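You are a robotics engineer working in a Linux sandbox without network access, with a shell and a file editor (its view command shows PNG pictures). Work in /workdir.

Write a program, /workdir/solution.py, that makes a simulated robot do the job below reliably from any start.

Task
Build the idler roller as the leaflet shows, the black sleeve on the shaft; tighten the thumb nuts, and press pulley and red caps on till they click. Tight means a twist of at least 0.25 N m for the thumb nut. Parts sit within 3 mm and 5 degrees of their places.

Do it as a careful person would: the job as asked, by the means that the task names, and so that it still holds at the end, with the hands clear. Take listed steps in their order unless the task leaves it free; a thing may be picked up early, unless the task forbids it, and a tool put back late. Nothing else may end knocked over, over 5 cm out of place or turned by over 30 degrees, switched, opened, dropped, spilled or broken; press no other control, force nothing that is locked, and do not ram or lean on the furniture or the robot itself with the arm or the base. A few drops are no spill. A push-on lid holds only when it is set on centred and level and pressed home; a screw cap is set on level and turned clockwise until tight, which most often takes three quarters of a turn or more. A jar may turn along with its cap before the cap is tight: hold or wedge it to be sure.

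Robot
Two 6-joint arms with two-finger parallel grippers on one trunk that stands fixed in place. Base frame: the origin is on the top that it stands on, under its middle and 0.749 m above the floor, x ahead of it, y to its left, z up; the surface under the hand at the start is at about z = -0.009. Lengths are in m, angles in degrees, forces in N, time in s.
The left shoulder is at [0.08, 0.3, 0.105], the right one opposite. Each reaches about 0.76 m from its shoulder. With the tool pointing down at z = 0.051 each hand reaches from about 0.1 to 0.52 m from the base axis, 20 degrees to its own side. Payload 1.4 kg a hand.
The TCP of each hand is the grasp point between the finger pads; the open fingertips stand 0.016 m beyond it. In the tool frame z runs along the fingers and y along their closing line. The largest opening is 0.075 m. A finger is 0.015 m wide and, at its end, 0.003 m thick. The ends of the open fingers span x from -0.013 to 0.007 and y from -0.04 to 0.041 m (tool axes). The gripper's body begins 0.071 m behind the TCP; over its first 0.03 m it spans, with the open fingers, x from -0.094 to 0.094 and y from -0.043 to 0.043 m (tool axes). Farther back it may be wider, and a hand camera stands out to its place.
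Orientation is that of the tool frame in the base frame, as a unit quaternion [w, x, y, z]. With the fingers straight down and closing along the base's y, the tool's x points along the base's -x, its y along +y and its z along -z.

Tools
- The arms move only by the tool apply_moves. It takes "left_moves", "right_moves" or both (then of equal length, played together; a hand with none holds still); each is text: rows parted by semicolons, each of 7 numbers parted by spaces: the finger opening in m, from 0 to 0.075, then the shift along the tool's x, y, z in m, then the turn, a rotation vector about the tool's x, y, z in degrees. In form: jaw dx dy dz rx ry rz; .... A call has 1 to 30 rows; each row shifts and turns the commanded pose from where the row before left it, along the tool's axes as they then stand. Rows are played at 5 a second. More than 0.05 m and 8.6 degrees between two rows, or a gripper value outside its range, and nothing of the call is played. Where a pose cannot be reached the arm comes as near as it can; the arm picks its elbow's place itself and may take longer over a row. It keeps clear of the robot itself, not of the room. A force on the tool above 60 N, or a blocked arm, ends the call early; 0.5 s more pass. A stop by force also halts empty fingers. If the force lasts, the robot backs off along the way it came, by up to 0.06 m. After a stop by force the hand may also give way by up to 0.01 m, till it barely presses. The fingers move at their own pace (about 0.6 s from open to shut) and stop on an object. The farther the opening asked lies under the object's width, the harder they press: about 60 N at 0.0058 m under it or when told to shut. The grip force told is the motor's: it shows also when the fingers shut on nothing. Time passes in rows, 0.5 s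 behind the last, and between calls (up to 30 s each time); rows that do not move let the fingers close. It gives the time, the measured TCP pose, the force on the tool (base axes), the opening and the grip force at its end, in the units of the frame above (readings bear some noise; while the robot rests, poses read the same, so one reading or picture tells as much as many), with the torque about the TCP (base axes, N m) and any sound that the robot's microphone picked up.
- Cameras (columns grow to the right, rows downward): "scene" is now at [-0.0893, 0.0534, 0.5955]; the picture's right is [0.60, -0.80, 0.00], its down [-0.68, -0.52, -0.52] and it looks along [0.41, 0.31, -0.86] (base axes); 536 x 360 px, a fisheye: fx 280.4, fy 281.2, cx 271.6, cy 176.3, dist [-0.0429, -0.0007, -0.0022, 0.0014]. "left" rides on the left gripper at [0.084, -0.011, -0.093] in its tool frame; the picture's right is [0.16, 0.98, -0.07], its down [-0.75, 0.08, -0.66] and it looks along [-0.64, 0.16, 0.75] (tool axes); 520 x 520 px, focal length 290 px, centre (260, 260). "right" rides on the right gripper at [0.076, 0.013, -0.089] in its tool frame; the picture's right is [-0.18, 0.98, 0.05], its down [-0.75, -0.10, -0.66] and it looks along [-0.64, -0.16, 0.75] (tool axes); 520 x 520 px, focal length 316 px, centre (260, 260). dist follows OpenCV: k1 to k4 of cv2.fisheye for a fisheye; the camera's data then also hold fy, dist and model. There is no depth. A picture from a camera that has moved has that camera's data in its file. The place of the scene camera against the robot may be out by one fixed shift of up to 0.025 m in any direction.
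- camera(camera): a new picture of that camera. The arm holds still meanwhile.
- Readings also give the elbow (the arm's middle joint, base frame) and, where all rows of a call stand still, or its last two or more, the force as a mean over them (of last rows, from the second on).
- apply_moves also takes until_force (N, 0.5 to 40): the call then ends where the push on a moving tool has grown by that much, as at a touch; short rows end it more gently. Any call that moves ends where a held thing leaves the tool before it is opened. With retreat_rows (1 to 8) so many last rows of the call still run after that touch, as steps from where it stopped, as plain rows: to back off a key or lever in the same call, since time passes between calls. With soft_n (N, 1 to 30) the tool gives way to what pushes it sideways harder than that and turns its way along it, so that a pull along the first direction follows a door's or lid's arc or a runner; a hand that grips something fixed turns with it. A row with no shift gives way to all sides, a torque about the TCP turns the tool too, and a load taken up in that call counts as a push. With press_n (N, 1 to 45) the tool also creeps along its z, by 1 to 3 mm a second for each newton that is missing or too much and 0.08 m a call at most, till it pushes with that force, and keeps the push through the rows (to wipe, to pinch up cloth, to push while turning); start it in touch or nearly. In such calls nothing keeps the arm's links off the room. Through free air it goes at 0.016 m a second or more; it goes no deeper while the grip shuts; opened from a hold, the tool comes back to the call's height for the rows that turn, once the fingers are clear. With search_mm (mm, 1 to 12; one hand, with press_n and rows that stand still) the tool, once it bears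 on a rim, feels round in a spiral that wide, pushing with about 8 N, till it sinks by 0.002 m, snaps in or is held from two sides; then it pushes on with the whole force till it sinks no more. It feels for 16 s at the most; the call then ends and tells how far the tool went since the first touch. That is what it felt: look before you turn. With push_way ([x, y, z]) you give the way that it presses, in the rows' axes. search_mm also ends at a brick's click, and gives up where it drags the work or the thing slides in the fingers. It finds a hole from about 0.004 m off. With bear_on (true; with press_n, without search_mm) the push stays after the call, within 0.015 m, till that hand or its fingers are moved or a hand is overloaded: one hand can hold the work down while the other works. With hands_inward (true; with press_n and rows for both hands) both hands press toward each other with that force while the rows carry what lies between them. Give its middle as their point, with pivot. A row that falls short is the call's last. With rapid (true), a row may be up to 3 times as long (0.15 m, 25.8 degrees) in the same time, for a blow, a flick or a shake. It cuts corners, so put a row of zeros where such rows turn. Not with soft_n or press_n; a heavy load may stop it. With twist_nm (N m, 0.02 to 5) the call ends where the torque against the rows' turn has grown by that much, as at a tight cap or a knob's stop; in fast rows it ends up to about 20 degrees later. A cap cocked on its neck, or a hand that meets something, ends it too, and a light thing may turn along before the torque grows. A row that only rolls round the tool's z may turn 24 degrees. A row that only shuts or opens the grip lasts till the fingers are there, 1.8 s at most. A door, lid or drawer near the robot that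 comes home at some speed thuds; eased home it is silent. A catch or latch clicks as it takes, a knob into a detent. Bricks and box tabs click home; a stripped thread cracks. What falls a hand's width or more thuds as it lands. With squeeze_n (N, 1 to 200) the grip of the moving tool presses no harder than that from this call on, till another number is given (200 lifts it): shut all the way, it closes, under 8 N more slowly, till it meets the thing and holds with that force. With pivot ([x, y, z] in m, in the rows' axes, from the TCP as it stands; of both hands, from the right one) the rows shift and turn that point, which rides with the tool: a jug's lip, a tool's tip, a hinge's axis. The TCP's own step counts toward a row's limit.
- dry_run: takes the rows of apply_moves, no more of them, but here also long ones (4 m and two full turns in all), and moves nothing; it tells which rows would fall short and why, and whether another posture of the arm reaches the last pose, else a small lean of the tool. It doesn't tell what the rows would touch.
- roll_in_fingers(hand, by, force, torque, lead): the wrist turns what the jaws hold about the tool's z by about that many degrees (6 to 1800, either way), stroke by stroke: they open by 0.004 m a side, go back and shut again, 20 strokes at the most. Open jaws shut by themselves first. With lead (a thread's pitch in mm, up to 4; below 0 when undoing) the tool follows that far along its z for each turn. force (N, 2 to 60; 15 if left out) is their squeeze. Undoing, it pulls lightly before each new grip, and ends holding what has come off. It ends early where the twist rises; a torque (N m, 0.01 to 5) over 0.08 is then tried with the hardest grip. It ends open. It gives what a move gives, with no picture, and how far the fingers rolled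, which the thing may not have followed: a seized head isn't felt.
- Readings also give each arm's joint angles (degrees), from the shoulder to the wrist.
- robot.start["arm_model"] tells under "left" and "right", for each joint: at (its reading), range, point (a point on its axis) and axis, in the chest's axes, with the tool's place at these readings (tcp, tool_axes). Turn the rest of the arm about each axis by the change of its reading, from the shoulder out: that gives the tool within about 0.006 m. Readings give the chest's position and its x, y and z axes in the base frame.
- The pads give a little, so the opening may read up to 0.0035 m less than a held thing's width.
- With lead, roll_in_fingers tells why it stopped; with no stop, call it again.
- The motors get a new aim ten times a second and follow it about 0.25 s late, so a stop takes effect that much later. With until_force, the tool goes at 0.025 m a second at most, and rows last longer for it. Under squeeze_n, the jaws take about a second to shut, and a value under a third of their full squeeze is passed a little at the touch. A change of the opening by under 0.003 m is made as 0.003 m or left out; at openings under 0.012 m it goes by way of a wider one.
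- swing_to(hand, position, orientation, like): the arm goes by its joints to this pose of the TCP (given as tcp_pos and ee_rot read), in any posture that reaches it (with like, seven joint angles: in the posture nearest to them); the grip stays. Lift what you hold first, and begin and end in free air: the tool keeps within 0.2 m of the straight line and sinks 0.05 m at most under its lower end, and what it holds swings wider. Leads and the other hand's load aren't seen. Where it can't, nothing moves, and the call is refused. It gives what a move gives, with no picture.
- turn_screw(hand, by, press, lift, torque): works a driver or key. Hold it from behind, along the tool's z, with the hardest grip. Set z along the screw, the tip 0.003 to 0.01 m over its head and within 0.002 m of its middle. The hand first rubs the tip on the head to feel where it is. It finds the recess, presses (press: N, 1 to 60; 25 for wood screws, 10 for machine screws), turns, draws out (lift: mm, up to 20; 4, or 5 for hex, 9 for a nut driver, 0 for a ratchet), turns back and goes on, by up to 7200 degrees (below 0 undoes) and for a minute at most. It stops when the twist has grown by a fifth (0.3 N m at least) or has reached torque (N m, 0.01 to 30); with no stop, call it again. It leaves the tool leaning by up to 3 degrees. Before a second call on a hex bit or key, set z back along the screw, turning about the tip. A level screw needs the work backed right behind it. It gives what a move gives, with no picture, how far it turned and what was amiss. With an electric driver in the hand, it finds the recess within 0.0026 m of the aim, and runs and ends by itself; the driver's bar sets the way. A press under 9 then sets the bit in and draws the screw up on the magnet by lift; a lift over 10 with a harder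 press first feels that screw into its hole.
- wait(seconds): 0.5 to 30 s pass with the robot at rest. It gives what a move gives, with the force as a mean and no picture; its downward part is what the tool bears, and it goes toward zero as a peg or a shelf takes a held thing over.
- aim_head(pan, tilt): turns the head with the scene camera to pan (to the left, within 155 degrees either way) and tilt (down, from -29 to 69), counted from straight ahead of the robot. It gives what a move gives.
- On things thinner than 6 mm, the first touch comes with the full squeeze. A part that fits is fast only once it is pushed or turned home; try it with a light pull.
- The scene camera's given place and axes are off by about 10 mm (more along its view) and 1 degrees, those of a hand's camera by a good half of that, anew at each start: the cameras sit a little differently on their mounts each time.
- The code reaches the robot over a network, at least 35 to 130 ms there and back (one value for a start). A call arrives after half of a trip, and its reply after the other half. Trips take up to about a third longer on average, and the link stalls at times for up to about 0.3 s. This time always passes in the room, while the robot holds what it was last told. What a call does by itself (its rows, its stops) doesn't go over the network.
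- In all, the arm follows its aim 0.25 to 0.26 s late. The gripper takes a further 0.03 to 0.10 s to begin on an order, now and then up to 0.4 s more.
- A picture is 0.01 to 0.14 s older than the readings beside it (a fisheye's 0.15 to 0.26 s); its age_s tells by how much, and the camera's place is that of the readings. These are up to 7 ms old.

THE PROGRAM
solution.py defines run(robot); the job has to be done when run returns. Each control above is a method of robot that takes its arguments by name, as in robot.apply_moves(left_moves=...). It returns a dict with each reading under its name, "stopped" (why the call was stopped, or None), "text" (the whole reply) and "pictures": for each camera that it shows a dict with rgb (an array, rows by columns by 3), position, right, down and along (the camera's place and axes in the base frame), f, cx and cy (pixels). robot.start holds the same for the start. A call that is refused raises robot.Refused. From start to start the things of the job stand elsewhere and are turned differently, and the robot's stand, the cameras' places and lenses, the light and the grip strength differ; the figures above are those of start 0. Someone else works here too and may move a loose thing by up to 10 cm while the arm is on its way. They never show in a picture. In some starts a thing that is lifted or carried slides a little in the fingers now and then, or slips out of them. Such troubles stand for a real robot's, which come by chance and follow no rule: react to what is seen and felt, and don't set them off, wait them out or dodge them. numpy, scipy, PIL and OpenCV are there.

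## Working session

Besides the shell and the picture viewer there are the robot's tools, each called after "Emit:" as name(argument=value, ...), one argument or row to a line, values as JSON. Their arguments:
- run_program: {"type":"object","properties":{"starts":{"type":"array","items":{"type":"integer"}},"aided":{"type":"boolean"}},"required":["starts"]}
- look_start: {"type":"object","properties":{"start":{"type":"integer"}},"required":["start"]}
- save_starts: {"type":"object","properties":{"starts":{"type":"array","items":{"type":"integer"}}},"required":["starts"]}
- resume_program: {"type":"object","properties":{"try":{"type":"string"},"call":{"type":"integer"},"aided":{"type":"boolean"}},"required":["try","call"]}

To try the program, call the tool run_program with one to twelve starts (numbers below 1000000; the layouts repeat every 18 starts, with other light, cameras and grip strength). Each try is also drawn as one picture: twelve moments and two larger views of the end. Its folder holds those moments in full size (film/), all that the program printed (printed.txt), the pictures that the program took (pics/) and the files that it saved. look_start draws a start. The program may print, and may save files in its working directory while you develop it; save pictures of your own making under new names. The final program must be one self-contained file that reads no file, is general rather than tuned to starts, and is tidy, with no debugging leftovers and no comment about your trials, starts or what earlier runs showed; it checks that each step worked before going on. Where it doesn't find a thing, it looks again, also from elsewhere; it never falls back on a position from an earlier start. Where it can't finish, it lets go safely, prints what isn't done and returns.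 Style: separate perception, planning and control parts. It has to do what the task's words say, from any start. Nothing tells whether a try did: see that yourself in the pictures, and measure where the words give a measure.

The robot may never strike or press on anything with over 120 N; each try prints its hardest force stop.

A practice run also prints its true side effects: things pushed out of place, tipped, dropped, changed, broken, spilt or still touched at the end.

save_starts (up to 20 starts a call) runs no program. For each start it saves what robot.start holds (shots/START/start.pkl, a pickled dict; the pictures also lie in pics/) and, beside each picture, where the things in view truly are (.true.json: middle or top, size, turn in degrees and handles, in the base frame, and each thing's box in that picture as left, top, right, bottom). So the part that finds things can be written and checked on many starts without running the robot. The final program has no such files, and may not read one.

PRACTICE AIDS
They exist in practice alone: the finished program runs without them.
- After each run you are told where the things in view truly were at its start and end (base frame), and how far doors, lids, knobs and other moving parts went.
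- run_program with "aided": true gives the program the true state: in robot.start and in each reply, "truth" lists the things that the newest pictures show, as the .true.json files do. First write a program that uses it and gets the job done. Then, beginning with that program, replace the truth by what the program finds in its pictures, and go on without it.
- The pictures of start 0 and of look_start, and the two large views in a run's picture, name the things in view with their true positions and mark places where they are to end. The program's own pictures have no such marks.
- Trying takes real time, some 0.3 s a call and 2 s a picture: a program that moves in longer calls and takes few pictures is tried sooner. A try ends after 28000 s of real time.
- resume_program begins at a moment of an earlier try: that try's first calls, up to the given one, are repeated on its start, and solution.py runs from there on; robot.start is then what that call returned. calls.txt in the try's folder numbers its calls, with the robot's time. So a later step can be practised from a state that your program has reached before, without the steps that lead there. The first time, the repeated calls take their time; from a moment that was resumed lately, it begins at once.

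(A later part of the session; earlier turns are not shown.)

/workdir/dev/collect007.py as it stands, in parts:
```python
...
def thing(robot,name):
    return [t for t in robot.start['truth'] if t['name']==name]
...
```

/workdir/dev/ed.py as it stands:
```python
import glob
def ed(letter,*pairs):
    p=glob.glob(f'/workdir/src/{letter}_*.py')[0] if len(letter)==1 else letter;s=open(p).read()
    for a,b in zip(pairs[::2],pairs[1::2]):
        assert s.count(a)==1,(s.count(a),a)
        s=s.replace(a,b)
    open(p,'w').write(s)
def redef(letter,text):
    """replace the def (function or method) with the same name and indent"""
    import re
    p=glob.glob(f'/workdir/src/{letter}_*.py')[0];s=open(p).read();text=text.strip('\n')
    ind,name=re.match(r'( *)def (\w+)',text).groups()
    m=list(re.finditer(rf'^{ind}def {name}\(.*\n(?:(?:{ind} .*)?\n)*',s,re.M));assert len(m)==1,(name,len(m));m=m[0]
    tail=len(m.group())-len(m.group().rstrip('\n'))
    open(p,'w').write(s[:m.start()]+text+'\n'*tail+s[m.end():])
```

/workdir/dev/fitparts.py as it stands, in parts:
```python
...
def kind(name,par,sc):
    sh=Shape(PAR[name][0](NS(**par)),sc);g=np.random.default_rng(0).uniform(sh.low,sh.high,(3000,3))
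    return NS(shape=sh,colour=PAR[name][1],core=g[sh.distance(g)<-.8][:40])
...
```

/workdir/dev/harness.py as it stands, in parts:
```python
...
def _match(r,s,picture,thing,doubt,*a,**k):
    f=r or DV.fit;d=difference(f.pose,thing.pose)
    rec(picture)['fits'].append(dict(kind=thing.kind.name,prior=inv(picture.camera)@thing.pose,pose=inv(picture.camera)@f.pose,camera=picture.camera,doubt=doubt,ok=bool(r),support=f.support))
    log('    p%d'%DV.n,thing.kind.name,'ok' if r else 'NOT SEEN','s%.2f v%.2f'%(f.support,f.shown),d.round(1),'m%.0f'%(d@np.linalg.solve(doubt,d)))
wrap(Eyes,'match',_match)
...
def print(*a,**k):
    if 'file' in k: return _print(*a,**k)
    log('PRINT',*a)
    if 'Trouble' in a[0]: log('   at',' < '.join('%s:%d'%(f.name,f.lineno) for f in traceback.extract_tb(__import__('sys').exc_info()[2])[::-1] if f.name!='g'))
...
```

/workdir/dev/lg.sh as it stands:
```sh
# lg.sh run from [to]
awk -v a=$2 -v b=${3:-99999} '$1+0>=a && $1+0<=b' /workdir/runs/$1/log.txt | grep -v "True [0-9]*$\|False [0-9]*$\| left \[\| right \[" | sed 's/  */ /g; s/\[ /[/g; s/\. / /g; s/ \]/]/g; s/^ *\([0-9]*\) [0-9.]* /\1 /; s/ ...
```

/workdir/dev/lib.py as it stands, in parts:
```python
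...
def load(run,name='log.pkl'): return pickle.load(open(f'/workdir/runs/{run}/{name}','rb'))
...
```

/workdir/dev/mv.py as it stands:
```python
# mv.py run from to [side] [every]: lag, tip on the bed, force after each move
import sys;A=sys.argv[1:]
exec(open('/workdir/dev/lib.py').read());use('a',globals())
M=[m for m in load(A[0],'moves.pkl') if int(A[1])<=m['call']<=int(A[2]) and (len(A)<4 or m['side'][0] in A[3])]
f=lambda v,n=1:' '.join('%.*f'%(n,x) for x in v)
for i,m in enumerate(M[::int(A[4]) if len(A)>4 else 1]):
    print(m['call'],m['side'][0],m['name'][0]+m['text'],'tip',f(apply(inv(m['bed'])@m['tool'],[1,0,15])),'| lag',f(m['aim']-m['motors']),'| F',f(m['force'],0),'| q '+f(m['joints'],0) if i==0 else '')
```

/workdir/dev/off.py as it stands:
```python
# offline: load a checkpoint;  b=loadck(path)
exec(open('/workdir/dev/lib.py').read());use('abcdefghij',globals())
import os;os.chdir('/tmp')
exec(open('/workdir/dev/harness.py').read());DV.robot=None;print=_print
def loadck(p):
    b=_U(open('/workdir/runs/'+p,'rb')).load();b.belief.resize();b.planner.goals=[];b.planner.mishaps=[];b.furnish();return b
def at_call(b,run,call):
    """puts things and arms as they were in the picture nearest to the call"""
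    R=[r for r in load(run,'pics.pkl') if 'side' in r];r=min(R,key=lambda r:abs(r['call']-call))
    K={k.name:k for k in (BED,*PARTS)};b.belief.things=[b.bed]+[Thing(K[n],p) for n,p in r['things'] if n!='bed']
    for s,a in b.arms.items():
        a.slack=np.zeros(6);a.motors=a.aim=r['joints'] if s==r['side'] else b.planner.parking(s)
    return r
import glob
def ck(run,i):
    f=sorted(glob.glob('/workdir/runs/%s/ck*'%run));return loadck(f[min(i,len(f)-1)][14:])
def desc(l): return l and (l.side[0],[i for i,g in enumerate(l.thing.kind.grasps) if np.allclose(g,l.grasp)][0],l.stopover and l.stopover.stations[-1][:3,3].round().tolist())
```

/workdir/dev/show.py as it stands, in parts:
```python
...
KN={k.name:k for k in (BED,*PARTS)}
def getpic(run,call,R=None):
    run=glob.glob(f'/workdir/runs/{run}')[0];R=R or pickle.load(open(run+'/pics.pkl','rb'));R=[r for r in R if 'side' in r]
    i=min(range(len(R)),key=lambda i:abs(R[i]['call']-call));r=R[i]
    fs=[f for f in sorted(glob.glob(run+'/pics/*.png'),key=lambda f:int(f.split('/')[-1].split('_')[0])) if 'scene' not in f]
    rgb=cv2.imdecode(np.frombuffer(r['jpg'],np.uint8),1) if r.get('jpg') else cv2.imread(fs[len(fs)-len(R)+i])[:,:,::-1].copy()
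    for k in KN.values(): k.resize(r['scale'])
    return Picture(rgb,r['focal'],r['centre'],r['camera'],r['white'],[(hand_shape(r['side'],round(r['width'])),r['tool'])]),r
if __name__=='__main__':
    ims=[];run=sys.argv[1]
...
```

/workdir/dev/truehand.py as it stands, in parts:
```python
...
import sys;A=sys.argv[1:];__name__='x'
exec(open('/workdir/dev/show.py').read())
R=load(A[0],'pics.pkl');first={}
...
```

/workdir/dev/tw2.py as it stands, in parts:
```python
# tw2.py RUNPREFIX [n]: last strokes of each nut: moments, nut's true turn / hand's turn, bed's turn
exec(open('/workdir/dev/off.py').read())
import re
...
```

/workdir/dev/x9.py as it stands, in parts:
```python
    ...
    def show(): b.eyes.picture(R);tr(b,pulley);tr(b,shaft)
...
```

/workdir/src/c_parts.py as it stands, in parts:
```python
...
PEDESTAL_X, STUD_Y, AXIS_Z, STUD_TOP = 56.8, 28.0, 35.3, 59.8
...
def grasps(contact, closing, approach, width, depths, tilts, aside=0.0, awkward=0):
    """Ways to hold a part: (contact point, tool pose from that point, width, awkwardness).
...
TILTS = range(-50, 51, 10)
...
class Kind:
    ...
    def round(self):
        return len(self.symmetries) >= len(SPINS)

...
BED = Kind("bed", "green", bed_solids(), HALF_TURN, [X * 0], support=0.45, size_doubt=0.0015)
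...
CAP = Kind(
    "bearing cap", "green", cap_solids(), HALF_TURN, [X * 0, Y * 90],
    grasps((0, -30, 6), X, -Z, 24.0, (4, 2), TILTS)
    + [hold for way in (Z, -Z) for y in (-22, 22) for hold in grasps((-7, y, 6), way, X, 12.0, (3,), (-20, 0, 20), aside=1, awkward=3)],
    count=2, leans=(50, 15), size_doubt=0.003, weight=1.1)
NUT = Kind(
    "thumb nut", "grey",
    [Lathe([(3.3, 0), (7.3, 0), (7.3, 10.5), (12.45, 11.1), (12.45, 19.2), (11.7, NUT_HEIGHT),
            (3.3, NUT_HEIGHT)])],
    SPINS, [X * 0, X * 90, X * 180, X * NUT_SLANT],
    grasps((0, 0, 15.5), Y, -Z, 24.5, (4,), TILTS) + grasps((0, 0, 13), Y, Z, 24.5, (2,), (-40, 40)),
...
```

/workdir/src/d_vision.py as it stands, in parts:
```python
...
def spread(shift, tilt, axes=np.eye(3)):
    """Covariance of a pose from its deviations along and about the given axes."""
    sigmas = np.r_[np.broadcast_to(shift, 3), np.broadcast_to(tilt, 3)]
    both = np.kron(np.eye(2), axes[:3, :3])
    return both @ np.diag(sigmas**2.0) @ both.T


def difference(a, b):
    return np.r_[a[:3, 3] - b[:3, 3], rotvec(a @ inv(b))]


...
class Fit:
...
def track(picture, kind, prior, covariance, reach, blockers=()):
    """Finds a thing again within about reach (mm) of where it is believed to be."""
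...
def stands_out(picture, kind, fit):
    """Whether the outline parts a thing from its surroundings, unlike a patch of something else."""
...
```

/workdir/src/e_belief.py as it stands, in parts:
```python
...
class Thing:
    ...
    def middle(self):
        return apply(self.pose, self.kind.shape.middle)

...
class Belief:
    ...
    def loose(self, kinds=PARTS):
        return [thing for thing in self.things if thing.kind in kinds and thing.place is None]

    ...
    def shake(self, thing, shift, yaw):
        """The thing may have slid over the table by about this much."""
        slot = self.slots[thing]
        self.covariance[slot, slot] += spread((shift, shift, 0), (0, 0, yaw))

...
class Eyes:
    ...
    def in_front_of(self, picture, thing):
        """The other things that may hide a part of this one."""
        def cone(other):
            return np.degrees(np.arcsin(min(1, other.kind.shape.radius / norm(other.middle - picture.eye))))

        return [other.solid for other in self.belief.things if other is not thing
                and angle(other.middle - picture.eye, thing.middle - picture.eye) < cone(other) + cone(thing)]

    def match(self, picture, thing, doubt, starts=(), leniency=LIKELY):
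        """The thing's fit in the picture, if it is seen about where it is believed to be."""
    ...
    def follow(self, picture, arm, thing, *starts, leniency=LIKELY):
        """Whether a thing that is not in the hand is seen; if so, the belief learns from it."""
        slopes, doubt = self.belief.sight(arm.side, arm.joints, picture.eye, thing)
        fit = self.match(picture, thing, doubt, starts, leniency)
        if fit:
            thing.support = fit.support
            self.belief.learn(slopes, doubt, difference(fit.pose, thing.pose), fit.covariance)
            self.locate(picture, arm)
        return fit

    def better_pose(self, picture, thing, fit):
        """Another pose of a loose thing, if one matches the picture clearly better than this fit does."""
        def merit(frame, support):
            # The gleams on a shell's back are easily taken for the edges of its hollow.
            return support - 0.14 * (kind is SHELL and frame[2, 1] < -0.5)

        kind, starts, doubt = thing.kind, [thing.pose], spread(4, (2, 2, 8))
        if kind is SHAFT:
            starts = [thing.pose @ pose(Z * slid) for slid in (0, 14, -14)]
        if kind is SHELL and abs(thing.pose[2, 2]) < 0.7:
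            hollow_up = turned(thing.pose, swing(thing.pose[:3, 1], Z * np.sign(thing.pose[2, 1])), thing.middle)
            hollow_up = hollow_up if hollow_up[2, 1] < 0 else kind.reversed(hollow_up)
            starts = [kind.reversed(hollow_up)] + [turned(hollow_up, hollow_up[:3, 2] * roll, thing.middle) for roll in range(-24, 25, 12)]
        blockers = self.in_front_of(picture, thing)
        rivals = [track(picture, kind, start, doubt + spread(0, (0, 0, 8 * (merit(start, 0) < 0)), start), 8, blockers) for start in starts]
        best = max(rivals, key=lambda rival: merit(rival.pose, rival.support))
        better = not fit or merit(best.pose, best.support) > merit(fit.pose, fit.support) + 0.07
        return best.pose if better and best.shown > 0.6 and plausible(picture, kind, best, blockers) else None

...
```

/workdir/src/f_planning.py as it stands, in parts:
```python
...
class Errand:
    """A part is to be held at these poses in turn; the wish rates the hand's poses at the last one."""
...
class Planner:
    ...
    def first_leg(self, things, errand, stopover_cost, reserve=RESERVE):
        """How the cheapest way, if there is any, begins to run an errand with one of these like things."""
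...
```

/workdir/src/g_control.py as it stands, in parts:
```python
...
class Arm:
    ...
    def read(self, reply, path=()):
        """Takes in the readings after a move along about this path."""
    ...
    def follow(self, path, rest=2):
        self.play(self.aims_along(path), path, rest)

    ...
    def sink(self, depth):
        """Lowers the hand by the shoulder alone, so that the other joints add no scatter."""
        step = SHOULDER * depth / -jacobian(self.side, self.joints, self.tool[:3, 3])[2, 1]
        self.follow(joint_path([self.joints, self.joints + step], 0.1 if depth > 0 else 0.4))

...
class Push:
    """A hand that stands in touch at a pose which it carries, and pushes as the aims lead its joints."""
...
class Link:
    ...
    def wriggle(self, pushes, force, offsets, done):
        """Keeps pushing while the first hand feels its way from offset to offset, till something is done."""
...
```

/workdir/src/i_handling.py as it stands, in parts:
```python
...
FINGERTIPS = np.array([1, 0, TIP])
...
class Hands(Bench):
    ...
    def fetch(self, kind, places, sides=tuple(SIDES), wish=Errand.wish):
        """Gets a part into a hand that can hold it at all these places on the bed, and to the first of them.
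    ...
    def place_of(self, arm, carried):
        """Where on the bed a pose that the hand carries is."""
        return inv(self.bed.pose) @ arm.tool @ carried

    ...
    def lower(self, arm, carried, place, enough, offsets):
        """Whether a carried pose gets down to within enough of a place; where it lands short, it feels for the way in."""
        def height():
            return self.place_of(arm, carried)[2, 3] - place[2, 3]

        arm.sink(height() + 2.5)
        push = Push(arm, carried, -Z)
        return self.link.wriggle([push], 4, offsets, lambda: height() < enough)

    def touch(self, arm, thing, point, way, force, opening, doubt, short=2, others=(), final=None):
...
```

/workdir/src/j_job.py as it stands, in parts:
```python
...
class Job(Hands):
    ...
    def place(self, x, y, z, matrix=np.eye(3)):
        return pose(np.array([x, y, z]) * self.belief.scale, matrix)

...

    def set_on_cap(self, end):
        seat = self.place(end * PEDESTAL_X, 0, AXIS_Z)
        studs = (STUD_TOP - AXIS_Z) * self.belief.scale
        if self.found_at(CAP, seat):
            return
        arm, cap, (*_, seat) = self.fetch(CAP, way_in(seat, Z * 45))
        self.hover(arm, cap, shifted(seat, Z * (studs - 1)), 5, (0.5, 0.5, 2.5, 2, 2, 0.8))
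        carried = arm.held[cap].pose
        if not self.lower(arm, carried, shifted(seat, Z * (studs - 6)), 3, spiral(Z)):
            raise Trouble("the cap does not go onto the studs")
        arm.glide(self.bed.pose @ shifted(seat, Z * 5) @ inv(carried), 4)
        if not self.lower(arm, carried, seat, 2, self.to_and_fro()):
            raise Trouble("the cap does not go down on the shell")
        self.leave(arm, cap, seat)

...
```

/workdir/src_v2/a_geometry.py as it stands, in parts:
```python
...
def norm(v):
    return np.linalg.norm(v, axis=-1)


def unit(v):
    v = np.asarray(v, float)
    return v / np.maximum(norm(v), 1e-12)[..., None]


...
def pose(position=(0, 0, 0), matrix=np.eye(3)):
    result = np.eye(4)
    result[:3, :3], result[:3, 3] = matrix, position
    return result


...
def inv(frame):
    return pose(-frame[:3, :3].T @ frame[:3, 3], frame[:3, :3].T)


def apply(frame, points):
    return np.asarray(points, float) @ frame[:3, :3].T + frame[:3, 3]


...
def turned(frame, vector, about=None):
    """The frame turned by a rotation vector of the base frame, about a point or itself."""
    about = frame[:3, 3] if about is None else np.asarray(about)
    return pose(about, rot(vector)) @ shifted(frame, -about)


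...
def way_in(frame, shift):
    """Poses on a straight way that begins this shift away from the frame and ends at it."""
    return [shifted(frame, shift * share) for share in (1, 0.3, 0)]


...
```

```bash
cd /workdir && cat > /tmp/e1.py <<'EOF'
exec(open('/workdir/dev/ed.py').read())
ed('e','''        fit = self.match(picture, thing, doubt, starts, leniency)
        if fit:
            thing.support = fit.support
''','''        fit = self.match(picture, thing, doubt, starts, leniency)
        pushed = None if starts or thing.kind is not BED else self.pushed_bed(picture, fit.support if fit else 0)
        if pushed:
            self.belief.shake(thing, 10, 6)
            return self.follow(picture, arm, thing, pushed.pose)
        if fit:
            thing.support = fit.support
''','''    def better_pose(self''','''    def pushed_bed(self, picture, support):
        """A clearly better fit of the bed some way off, if the one at its believed pose has only this poor support."""
        if support > 0.65:
            return None
        bed, doubt = self.belief.bed, spread((8, 8, 2), (0.5, 0.5, 3))
        blockers = self.in_front_of(picture, bed)
        best = max((track(picture, BED, turned(bed.pose, Z * yaw), doubt, 15, blockers) for yaw in range(-12, 13, 4)),
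                   key=lambda fit: fit.support)
        return best if best.support > max(support, BED.support) + 0.1 and best.shown > 0.15 else None

    def better_pose(self''')
EOF
python /tmp/e1.py; cat > /tmp/t40.py <<'EOF'
import re,time
exec(open('/workdir/dev/off.py').read())
src=open('/workdir/dev/show.py').read();exec(src[src.index('KN='):src.index("if __name__")])
for run in sys.argv[1:]:
  R=load(run,'pics.pkl');b=ck(run,11)
  for r in R:
    f=[f for f in r['fits'] if f['kind']=='bed' and (f['support']<.62 or not f['ok'])]
    if not f or 'side' not in r or r['call']<90: continue
    P,r=getpic(run,r['call'],R)
    b.bed.pose=[p for n,p in r['things'] if n=='bed'][0]
    b.belief.things=[b.bed]+[Thing(KN[n],p) for n,p in r['things'] if n!='bed']
    t0=time.time();best=b.eyes.pushed_bed(P,0)
    print(run[-2:],r['call'],'%.2f'%f[0]['support'],f[0]['ok'],best and ('%.2f v%.2f'%(best.support,best.shown),difference(best.pose,b.bed.pose).round()[[0,1,5]]),'%.1fs'%(time.time()-t0))
EOF
python /tmp/t40.py 055_start77 055_start88
```

```text
77 882 0.52 True ('0.80 v0.43', array([ 5., -1., -4.])) 0.2s
77 884 0.43 True ('0.81 v0.44', array([ 3.,  2., -3.])) 0.2s
77 891 0.48 True ('0.82 v0.43', array([ 2.,  1., -3.])) 0.2s
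77 898 0.47 True ('0.83 v0.42', array([ 2.,  1., -3.])) 0.3s
77 900 0.48 True ('0.80 v0.43', array([ 2.,  1., -3.])) 0.3s
77 1124 0.52 True ('0.73 v0.53', array([ 3.,  4., -6.])) 0.3s
77 1126 0.52 True ('0.77 v0.48', array([ 2., -0., -3.])) 0.3s
77 1129 0.56 True ('0.78 v0.48', array([ 1., -0., -3.])) 0.3s
77 1134 0.58 True ('0.77 v0.46', array([ 1., -0., -3.])) 0.3s
88 289 0.59 True ('0.60 v0.33', array([1., 3., 0.])) 0.2s
88 291 0.58 True ('0.58 v0.43', array([-1., -0., -1.])) 0.2s
88 293 0.57 True ('0.57 v0.38', array([-0., -0., -0.])) 0.2s
88 388 0.61 True ('0.62 v0.34', array([0., 2., 0.])) 0.2s
88 390 0.58 True ('0.59 v0.33', array([-1., -1., -0.])) 0.2s
88 392 0.60 True ('0.59 v0.36', array([ 0.,  1., -0.])) 0.2s
88 442 0.60 True ('0.60 v0.40', array([-1.,  0.,  0.])) 0.2s
88 444 0.60 True ('0.60 v0.38', array([ 0.,  1., -0.])) 0.2s
88 446 0.61 True ('0.61 v0.38', array([ 0.,  1., -0.])) 0.2s
88 562 0.60 True ('0.60 v0.43', array([-0., -1., -0.])) 0.2s
88 564 0.60 True ('0.60 v0.40', array([0., 0., 0.])) 0.2s
88 573 0.61 True ('0.58 v0.43', array([-0.,  0.,  0.])) 0.2s
88 726 0.62 True ('0.61 v0.27', array([-0., -1.,  0.])) 0.2s
88 741 0.55 True ('0.55 v0.45', array([-1., -1., -0.])) 0.3s
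88 743 0.61 True ('0.65 v0.36', array([1., 1., 0.])) 0.3s
88 753 0.58 True ('0.59 v0.52', array([ 1.,  1., -0.])) 0.3s
88 762 0.58 True ('0.58 v0.53', array([ 1., -0.,  0.])) 0.3s
88 772 0.59 True ('0.60 v0.51', array([ 1., -0.,  0.])) 0.3s
88 783 0.55 True ('0.55 v0.51', array([ 1., -0., -0.])) 0.3s
88 793 0.59 True ('0.59 v0.51', array([ 0., -0.,  0.])) 0.2s
88 802 0.58 True ('0.59 v0.51', array([ 1., -0., -0.])) 0.2s
88 812 0.58 True ('0.60 v0.53', array([ 0., -1.,  0.])) 0.2s
88 829 0.57 True ('0.58 v0.51', array([ 1., -0.,  0.])) 0.3s
88 843 0.60 True ('0.59 v0.53', array([-0., -1., -0.])) 0.2s
88 886 0.58 True ('0.59 v0.40', array([ 1., -0.,  0.])) 0.2s
88 895 0.59 True ('0.60 v0.41', array([ 1., -0., -0.])) 0.2s
88 906 0.62 True ('0.62 v0.40', array([ 1., -0., -0.])) 0.2s
88 915 0.57 True ('0.58 v0.42', array([ 1., -1., -0.])) 0.3s
88 944 0.60 True ('0.59 v0.40', array([ 1., -0., -0.])) 0.3s
88 953 0.60 True ('0.60 v0.41', array([ 1., -1., -0.])) 0.3s
88 1011 0.61 True ('0.62 v0.32', array([-1.,  0., -0.])) 0.2s
88 1014 0.59 True ('0.58 v0.30', array([ 1., -0.,  0.])) 0.2s
88 1047 0.58 True ('0.58 v0.29', array([ 0., -1.,  0.])) 0.2s
88 1049 0.60 True ('0.61 v0.28', array([-0.,  0.,  0.])) 0.2s
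88 1056 0.59 True ('0.60 v0.27', array([ 0., -0.,  0.])) 0.2s
88 1063 0.57 True ('0.59 v0.27', array([-0., -0.,  0.])) 0.2s
88 1070 0.59 True ('0.59 v0.43', array([-0.,  1., -0.])) 0.3s
88 1079 0.61 True None 0.3s
88 1108 0.60 True ('0.60 v0.41', array([0., 0., 0.])) 0.3s
88 1118 0.61 True None 0.3s
88 1180 0.60 True None 0.3s
88 1235 0.61 True ('0.62 v0.46', array([ 0., -0.,  0.])) 0.3s
88 1278 0.51 True None 0.2s
88 1280 0.48 True None 0.2s
88 1282 0.56 True ('0.63 v0.19', array([ 1.,  1., -0.])) 0.2s
88 1426 0.61 True ('0.61 v0.52', array([-1., -1., -0.])) 0.3s
88 1477 0.55 True ('0.55 v0.34', array([1., 1., 0.])) 0.3s
88 1479 0.57 True ('0.58 v0.30', array([-0.,  0., -0.])) 0.2s
88 1481 0.59 True ('0.59 v0.29', array([ 0., -0.,  0.])) 0.2s
```

```bash
cd /workdir && cat > /tmp/e2.py <<'EOF'
exec(open('/workdir/dev/ed.py').read())
ed('c','''    grasps((0, -30, 6), X, -Z, 24.0, (4, 2), TILTS)
''','''    grasps((0, -30, 6), X, -Z, 24.0, (4, 2), TILTS) + grasps((0, 0, 14), X, -Z, 24.0, (5,), TILTS, aside=1, awkward=4)
''')
ed('j','''    def set_on_cap(self, end):
''','''    def set_on_cap(self, end):
        def by_an_ear(tools):
            return np.where(abs((inv(self.bed.pose) @ tools @ pose(FINGERTIPS))[:, 1, 3]) > STUD_Y / 2, 0, np.inf)

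''','''self.fetch(CAP, way_in(seat, Z * 45))''','''self.fetch(CAP, way_in(seat, Z * 45), wish=by_an_ear)''')
ed('i','''        def height():
            return self.place_of(arm, carried)[2, 3] - place[2, 3]

        arm.sink(height() + 2.5)
        push = Push(arm, carried, -Z)
        return self.link.wriggle([push], 4, offsets, lambda: height() < enough)
''','''        def offset():
            return (self.place_of(arm, carried) - place)[:3, 3]

        arm.sink(offset()[2] + 2.5)
        return self.link.wriggle([Push(arm, carried, -Z)], 4, offsets, lambda: offset()[2] < enough) and norm(offset()[:2]) < 7
''')
EOF
python /tmp/e2.py; grep -h "lower True" runs/05[345]_start*/log.txt | sed 's/.*\[//;s/\]//' | awk '{d=sqrt($1*$1+$2*$2); print int(d)}' | sort -n | uniq -c; cat > /tmp/t41.py <<'EOF'
exec(open('/workdir/dev/off.py').read())
import time
b=ck('055_start75',9)
print([(t.kind.name,t.middle.round()) for t in b.belief.loose([CAP])])
seat=b.place(-PEDESTAL_X,0,AXIS_Z)
def by_an_ear(tools): return np.where(abs((inv(b.bed.pose) @ tools @ pose(FINGERTIPS))[:, 1, 3]) > STUD_Y / 2, 0, np.inf)
e=Errand([b.bed.pose@p for p in way_in(seat,Z*45)],wish=by_an_ear)
t0=time.time();l=b.planner.first_leg(b.belief.loose([CAP]),e,4);print(desc(l),time.time()-t0)
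EOF
python /tmp/t41.py; tail -3 /tmp/log.txt; cat /tmp/t13.py
```

```text
    191 0
     90 1
     12 2
      1 3
      1 4
      2 5
      1 14
[('bearing cap', array([ 357., -146.,   15.]))]
('r', 27, [150.0, 0.0, -2.0]) 0.6306476593017578
   0    0.0  LEG bearing cap [ 357. -146.   15.] right [27] [150.   0.  -2.]
exec(open('/workdir/dev/off.py').read())
s=int(sys.argv[1]);run='050_start%d'%s
b=ck(run,3);P=b.planner;out=[]
def plan(kind,places,sides=tuple(SIDES),wish=Errand.wish):
    t=time.time();E=Errand([b.bed.pose@p for p in places],sides,wish);l=b.planner.first_leg(b.belief.loose([kind]),E,4) if b.belief.loose([kind]) else None
    out.append((kind.name[:3],desc(l),round(time.time()-t)));raise Stop
def tr_(i,f):
    global b
    b=ck(run,i);b.fetch=plan
    try: f()
    except Stop: pass
    except Exception as e: out.append(repr(e))
tr_(3,lambda:b.slide_on_sleeve());tr_(8,lambda:b.set_on_cap(1));tr_(9,lambda:b.set_on_cap(-1))
for i,(e,a) in enumerate(itertools.product((1,-1),(1,-1))):
    b=ck(run,10+i);seat=b.place(e*PEDESTAL_X,a*STUD_Y,AXIS_Z+EAR);arm,g,t=b.best_stroke(seat,b.sitting(NUT,seat));out.append((arm.side[0],round(np.degrees(np.arcsin(g[2,0]))),len(t)))
tr_(13,lambda:b.screw_on_nut(-1,-1))
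print(s,b.dev_done,*out)
```

```bash
cd /workdir && for a in "72 284 297" "79 446 452" "85 389 395" "88 109 115" "88 585 615" "88 995 1003" "88 1216 1224" "81 846 852" "81 1478 1485" "81 1520 1527"; do echo "-- $a"; W=130 sh dev/lg.sh 055_start$a | grep -v "ramp\| at " | cut -c1-130 | tail -9; done
```

```text
-- 72 284 297
285 pulley s0.91 v0.76 [0.1 -0.1 -0.1 -0.6 0.1 0] m0
285 pulley s0.91 v0.76 [0.1 -0.1 -0.1 -0.6 0.1 -0] m0
288 pulley s0.93 v0.75 [0 0 0.1 0 -0.1 0.2] m0
288 pulley s0.93 v0.75 [0 0 0.1 0.1 -0.3 0.4] m0
290 settle True 1 [0.4 -0.2 0.2 -0.1 -0.1 0.2]
295 pulley NOT SEEN s0.14 v1.00 [6.5 -4.2 1.4 -0.2 -0.2 1.6] m13
296 pulley NOT SEEN s0.18 v0.95 [25.4 -19.1 2 0.7 0.1 -9] m27
296 PRINT Trouble with setting on the pulley: the pulley is not where it was.
-- 79 446 452
449 shell NOT SEEN s0.12 v1.00 [-0.3 -2.2 -0.2 -0.1 0.1 -0.3] m1
450 shell NOT SEEN s0.11 v1.00 [-0.4 -2.4 -0.3 -0.1 0.1 -0.2] m1
451 shell NOT SEEN s0.07 v1.00 [4.2 26.4 0.6 0.1 -0.1 -1.2] m18
451 PRINT Trouble with the left upper shell: the shell is not where it was.
-- 85 389 395
392 shell NOT SEEN s0.17 v1.00 [-0.8 -1 0 -0 0 2.2] m1
393 shell NOT SEEN s0.16 v1.00 [-0.4 -1.3 -0 -0 -0 2.7] m1
394 shell NOT SEEN s0.14 v1.00 [22.1 15 0.4 -0 -0.2 3.4] m17
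394 PRINT Trouble with the right upper shell: the shell is not where it was.
-- 88 109 115
109 measure True shell [55.7 0.2 34.3]
109 TRUTH shell [55.8 0.5 27] 32.0 0 belief [55.7 0.2 27]
109 == RESULT 1 True she[55.8 0.5 27]/0 bed [0.384, 0.113, 0.026] -148.0
109 == CHECKPOINT the right lower shell cpu 18.73
109 == STEP 2 the left lower shell
112 shell NOT SEEN s0.20 v1.00 [2.2 8.5 2.4 0 -0.4 0.7] m15
113 shell NOT SEEN s0.20 v1.00 [2.1 8.5 2.4 0.2 -0.3 0.4] m15
114 shell NOT SEEN s0.33 v1.00 [17.1 16.6 1.1 0.8 0.1 1.2] m15
114 PRINT Trouble with the left lower shell: the shell is not where it was.
-- 88 585 615
591 bearing cap s0.66 v0.89 [0 0 0 -0.1 0 0.1] m0
591 bearing cap s0.67 v0.89 [0 0 0 -0.1 0 0.2] m0
593 settle True 2 [-0.2 -0.1 0.4 -0.4 0.4 -0]
594 bed s0.72 v0.47 [-0.2 -0 -0.4 0.1 0.1 -0.2] m3
594 bearing cap s0.70 v0.89 [-0 0 0 -0 0.1 0.1] m0
594 bearing cap s0.71 v0.89 [-0.1 0 0.1 -0.1 0.3 0.1] m0
594 TRUTH bearing cap [55.8 0.5 75] 32.0 1 belief [55.7 0.6 75.4]
614 lower False [-1.7 3.2 5.4 0.4 0.3 0.1]
614 PRINT Trouble with the right bearing cap: the cap does not go onto the studs.
-- 88 995 1003
995 thumb nut NOT SEEN s0.35 v0.74 [-0 0.1 0 0.1 0.1 0] m0
995 thumb nut NOT SEEN s0.28 v0.77 [3.3 -3.9 5.5 -6.9 -6.6 0.3] m8
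996 settle True 0 [-0.2 0.8 -1.1 0.1 -0.2 0]
1001 thumb nut NOT SEEN s0.43 v1.00 [4.6 -3.6 -8.4 -0.1 -0.1 0] m4
1002 thumb nut NOT SEEN s0.44 v1.00 [4.3 -3.3 -7.5 -0.1 -0.1 -0] m3
1002 PRINT Trouble with the far left thumb nut: the thumb nut is not where it was.
-- 88 1216 1224
1221 thumb nut NOT SEEN s0.38 v1.00 [8.3 -4.9 -12.2 -0.2 -0.2 -0] m9
1222 thumb nut NOT SEEN s0.40 v1.00 [8.2 -5 -12.2 -0.2 -0.2 -0] m9
1223 thumb nut NOT SEEN s0.41 v1.00 [8.4 -5.2 -12.8 -0 -0.2 -0] m7
1223 PRINT Trouble with the near left thumb nut: the thumb nut is not where it was.
-- 81 846 852
846 measure True bearing cap [52.2 -1 34.6]
846 TRUTH bearing cap [52.8 -0.4 46] -119.0 0 belief [52.6 -0.9 46.4]
846 == RESULT 9 True she[-51.5 0 41]/179 she[52.8 -0.4 26]/0 she[-52.4 -0.4 26]/0 she[52.8 -0.4 40]/180 sha[5.8 -0.2 33]/90 sle[0 
846 == CHECKPOINT the right bearing cap cpu 92.45
846 == STEP 10 the left bearing cap
849 bearing cap NOT SEEN s0.12 v1.00 [12.5 3.8 2.2 -0.3 -0.3 -0] m35
850 bearing cap NOT SEEN s0.14 v1.00 [10.7 4.8 2.9 -0.2 -0.4 1.2] m32
851 bearing cap NOT SEEN s0.16 v1.00 [14.6 4.2 0.9 -0 -0.1 -1] m6
851 PRINT Trouble with the left bearing cap: the bearing cap is not where it was.
-- 81 1478 1485
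1479 thumb nut NOT SEEN s0.51 v1.00 [-0.4 0.7 -0.6 -0.1 0.1 -0] m0
1480 thumb nut NOT SEEN s0.50 v1.00 [-0.2 1.1 -0.4 -0 0.1 -0] m0
1481 thumb nut s0.52 v1.00 [-0.3 0.8 -0.6 -0 0.2 0.1] m0
1483 thumb nut NOT SEEN s0.47 v1.00 [-0.7 1.3 -0.1 0.3 0.2 -0] m4
1484 thumb nut NOT SEEN s0.24 v1.00 [-10.7 14.1 -1.7 1.1 0.5 0.4] m14
1484 PRINT Trouble with the near left thumb nut: the thumb nut is not where it was.
-- 81 1520 1527
1524 thumb nut NOT SEEN s0.46 v1.00 [0.6 0.6 -0.3 0.2 0.3 0] m0
1525 thumb nut NOT SEEN s0.44 v1.00 [0.5 0.6 -0.4 0.2 0.2 0] m0
1526 thumb nut NOT SEEN s0.47 v1.00 [2 0.8 0.4 0 0.4 0] m0
1526 PRINT Trouble with the near left thumb nut: the thumb nut is not where it was.
```

```bash
cd /workdir && for a in "72 296" "79 451" "85 394" "88 114" "88 1002" "88 1223" "81 851" "81 1484"; do set -- $a; python dev/show.py 055_start$1 1 390 $2:-:260 >/dev/null; cp v/a.png /tmp/p_$1_$2.png; done; python - <<'EOF'
import cv2,numpy as np
L=[cv2.imread('/tmp/p_%s.png'%a.replace(' ','_')) for a in ["72 296","79 451","85 394","88 114","88 1002","88 1223","81 851","81 1484"]]
cv2.imwrite('/workdir/v/a.png',np.vstack([np.hstack(L[:4]),np.hstack(L[4:])]))
EOF
```

```text
(no output)
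```

View /workdir/v/a.png

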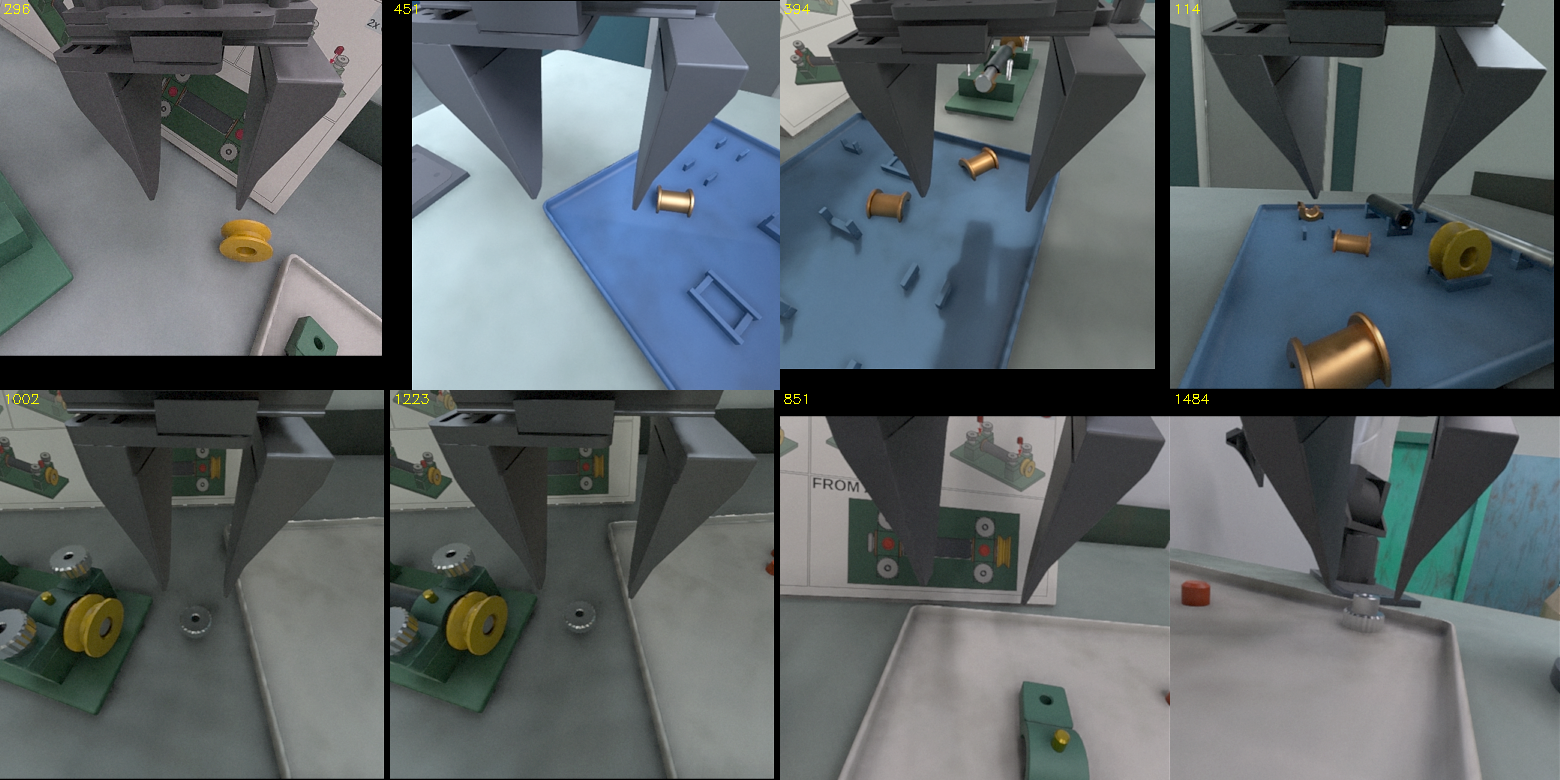

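```bash
cd /workdir && grep -n "FAINT" src/d_*.py | head -3; cat > /tmp/t42.py <<'EOF'
import re,time
exec(open('/workdir/dev/off.py').read())
src=open('/workdir/dev/show.py').read();exec(src[src.index('KN='):src.index("if __name__")])
for run in sorted(x.split('/')[-1] for x in glob.glob('/workdir/runs/05[45]_start*') if os.path.isdir(x)):
  R=load(run,'pics.pkl');out=[]
  for r in R:
    if 'side' not in r or r['call']<90: continue
    F=[f for f in r['fits'] if f['kind']=='thumb nut']
    if not F or any(f['ok'] for f in F) or F[0]['support']<.3: continue
    f=F[0];P,r=getpic(run,r['call'],R);fit=Fit(P.camera@f['pose'],None,f['support'])
    mid=apply(fit.pose,NUT.shape.middle);ray=unit(mid-P.eye)
    T=[(norm(np.cross(np.array(t['centre'])*1000-mid,ray)),t['tilt']) for t in r['truth'] if t['name']=='thumb nut']
    out.append('%d s%.2f %s z%.1f %s'%(r['call'],f['support'],'SO' if stands_out(P,NUT,fit) else '--',fit.pose[2,2],T and '%d/%d'%min(T)))
  print(run,' | '.join(out))
EOF
python /tmp/t42.py
```

```text
15:DOUBTFUL, LIKELY, FAINT, EXPECTED = 1.12, 0.85, 0.78, 0.6
054_start72 1088 s0.79 SO z1.0 226/0 | 1138 s0.75 SO z1.0 223/0 | 1151 s0.35 -- z-0.0 147/0
054_start73 
054_start74 
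054_start75 
054_start76 1278 s0.47 -- z0.0 484/0
054_start78 
054_start80 
054_start81 
054_start82 
054_start83 
054_start84 
054_start88 
055_start72 787 s0.38 SO z1.0 40/0 | 790 s0.31 SO z1.0 41/0
055_start73 
055_start75 
055_start76 
055_start77 
055_start78 
055_start79 
055_start81 1479 s0.51 SO z-1.0 4/180 | 1480 s0.50 SO z-1.0 4/180 | 1483 s0.47 -- z-1.0 5/180 | 1524 s0.46 SO z-1.0 3/180 | 1525 s0.44 SO z-1.0 3/180 | 1526 s0.47 SO z-1.0 3/180
055_start83 
055_start85 
055_start88 995 s0.35 SO z1.0 13/0 | 1001 s0.43 -- z1.0 13/0 | 1002 s0.44 -- z1.0 13/0 | 1221 s0.38 -- z1.0 12/0 | 1222 s0.40 -- z1.0 12/0 | 1223 s0.41 SO z1.0 12/0
055_start89 
```

```bash
cd /workdir && cat dev/tru.py; python dev/tru.py 055_start72 pulley 286 310; python dev/mv.py 055_start72 289 295 l 1;  python dev/tru.py 055_start81 sleeve 328 345; python dev/mv.py 055_start81 329 335 l 1; grep -h -A14 "LEG \(pulley\|sleeve\).*\]$" runs/05[345]_start*/log.txt | head -0
```

```text
# tru.py RUN name from to : true places of loose things of that name when they change
import pickle,sys
R=pickle.load(open('/workdir/runs/%s/pics.pkl'%sys.argv[1],'rb'));seen=set()
for r in R:
    for t in r['truth']:
        s=(tuple(round(x*1000) for x in t['centre']),t['tilt'],t['yaw'])
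        if sys.argv[2] in t['name'] and s not in seen:
            seen.add(s)
            if int(sys.argv[3])<=r['call']<=int(sys.argv[4]): print(r['call'],*s,end='; ')
print()
288 (421, 29, 34) 91 -79.0; 295 (429, -16, 9) 90 100.0; 296 (430, -18, 9) 90 100.0; 
289 l aJ tip 115.7 117.5 16.2 | lag 0.5 1.3 0.8 -0.8 0.7 -0.8 | F -1 -1 2 | q -27 37 -8 -42 -16 37
290 l aJ tip 115.3 116.5 14.7 | lag 0.5 1.3 0.8 0.8 0.5 -0.8 | F -0 -1 1 
291 l aJ tip 115.0 113.7 9.9 | lag 0.5 1.7 0.5 0.8 0.5 -0.8 | F -1 0 2 
292 l aJ tip 115.0 113.7 10.1 | lag 0.1 -0.3 -0.3 -0.1 -0.1 -0.0 | F 0 0 0 
293 l aJ tip 115.0 113.7 10.2 | lag 0.1 -0.3 -0.3 -0.1 -0.1 -0.0 | F -0 -0 -0 
294 l aJ tip 115.4 113.7 56.6 | lag 0.0 -1.6 -1.5 0.9 -0.1 0.0 | F -1 0 -2 
328 (245, 144, 27) 91 -6.0; 335 (265, 146, 4) 90 179.0; 
329 l aJ tip 58.0 -120.6 8.2 | lag 0.1 0.3 0.8 -1.5 0.7 1.1 | F -1 -1 0 | q -35 -9 48 -52 -16 -48
330 l aJ tip 60.3 -121.8 5.7 | lag 0.1 0.5 0.5 -1.1 -1.0 -0.8 | F -1 0 -1 
331 l aJ tip 60.3 -122.1 5.1 | lag 0.2 1.7 0.5 -1.2 -1.0 -0.7 | F -3 1 9 
332 l aJ tip 60.3 -121.7 5.3 | lag 0.0 -0.3 -0.5 -0.2 -0.2 -0.1 | F 0 -0 2 
333 l aJ tip 60.3 -121.7 5.3 | lag 0.0 -0.3 -0.5 -0.2 -0.2 -0.1 | F 0 -1 -1 
334 l aJ tip 60.5 -118.8 52.3 | lag 0.4 -0.7 -1.1 1.2 -0.2 -0.8 | F 0 -1 -2 
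```

```bash
cd /workdir && grep -h "PRINT Trouble" runs/05[0-5]_start*/log.txt | sed 's/.*Trouble with //;s/the right //;s/the left //;s/the far //;s/the near //;s/^left //;s/^right //;s/in row [0-9]* (.* hand)//' | cut -c1-100 | sort | uniq -c | sort -rn | head -60; ls -d runs/05[0-5]_start*/ | wc -l
```

```text
     24 pressing red cap home: the red cap did not click.
     15 the sleeve: the sleeve does not go onto the shaft.
     12 thumb nut: the thumb nut is not where it was.
     10 bearing cap: the fingers do not get round the bearing cap.
      9 the shaft: no hand can bring a shaft to its place.
      9 bearing cap: no hand can bring a bearing cap to its place.
      8 setting on red cap: the red cap is not where it was.
      7 setting on red cap: the red cap does not go onto its nipple.
      7 setting on red cap: the bed is not to be seen.
      6 setting on the pulley: the pulley does not go onto the shaft.
      5 thumb nut: the nut does not run down to the cap.
      5 thumb nut: no hand can turn a nut there.
      5 thumb nut: no hand can bring a thumb nut to its place.
      5 thumb nut: a pose was out of reach.
      5 the sleeve: the sleeve is not where it was.
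      5 the shaft: the shaft lies otherwise than it seemed.
      5 lower shell: the shell is not where it was.
      5 bearing cap: stopped : the held thing left the tool; the commanded pose is now the measured one.
      4 thumb nut: the nut is not seen on its stud.
      4 thumb nut: stopped : the held thing left the tool; the commanded pose is now the measured one.
      4 the sleeve: no sleeve is to be seen.
      4 the sleeve: no hand can bring a sleeve to its place.
      4 the sleeve: no free way for arm.
      4 lower shell: stopped : the held thing left the tool; the commanded pose is now the measured one.
      3 upper shell: the shell is not where it was.
      3 lower shell: the fingers do not get round the shell.
      2 upper shell: the shell does not go down on the shaft.
      2 upper shell: stopped : the held thing left the tool; the commanded pose is now the measured one.
      2 the sleeve: the fingers do not get round the sleeve.
      2 the sleeve: stopped : the held thing left the tool; the commanded pose is now the measured one.
      2 the shaft: the shaft is not where it was.
      2 setting on the pulley: the shaft is not seen at its place.
      2 pressing the pulley home: a pose was out of reach.
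      2 bearing cap: the cap does not go onto the studs.
      2 bearing cap: the bearing cap cannot be lined up.
      1 upper shell: the shell sits badly in the fingers.
      1 upper shell: the shell lies otherwise than it seemed.
      1 upper shell: the shell cannot be lined up.
      1 upper shell: the fingers do not get round the shell.
      1 upper shell: no free way for the right arm.
      1 upper shell: no free way for the left arm.
      1 upper shell: a pose was out of reach.
      1 thumb nut: the nut does not go onto its stud.
      1 thumb nut: the fingers missed the thumb nut.
      1 the sleeve: a pose is out of reach.
      1 the shaft: the shaft does not sit at its place.
      1 the shaft: the fingers do not get round the shaft.
      1 setting on the pulley: the pulley is not where it was.
      1 setting on red cap: the red cap does not sit at its place.
      1 setting on red cap: stopped : the held thing left the tool; the commanded pose is now the measured o
      1 pressing the pulley home: the pulley did not click.
      1 lower shell: the shell lies otherwise than it seemed.
      1 bearing cap: the cap does not go down on the shell.
      1 bearing cap: the bearing cap is not where it was.
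      1 bearing cap: no bearing cap is to be seen.
44
```

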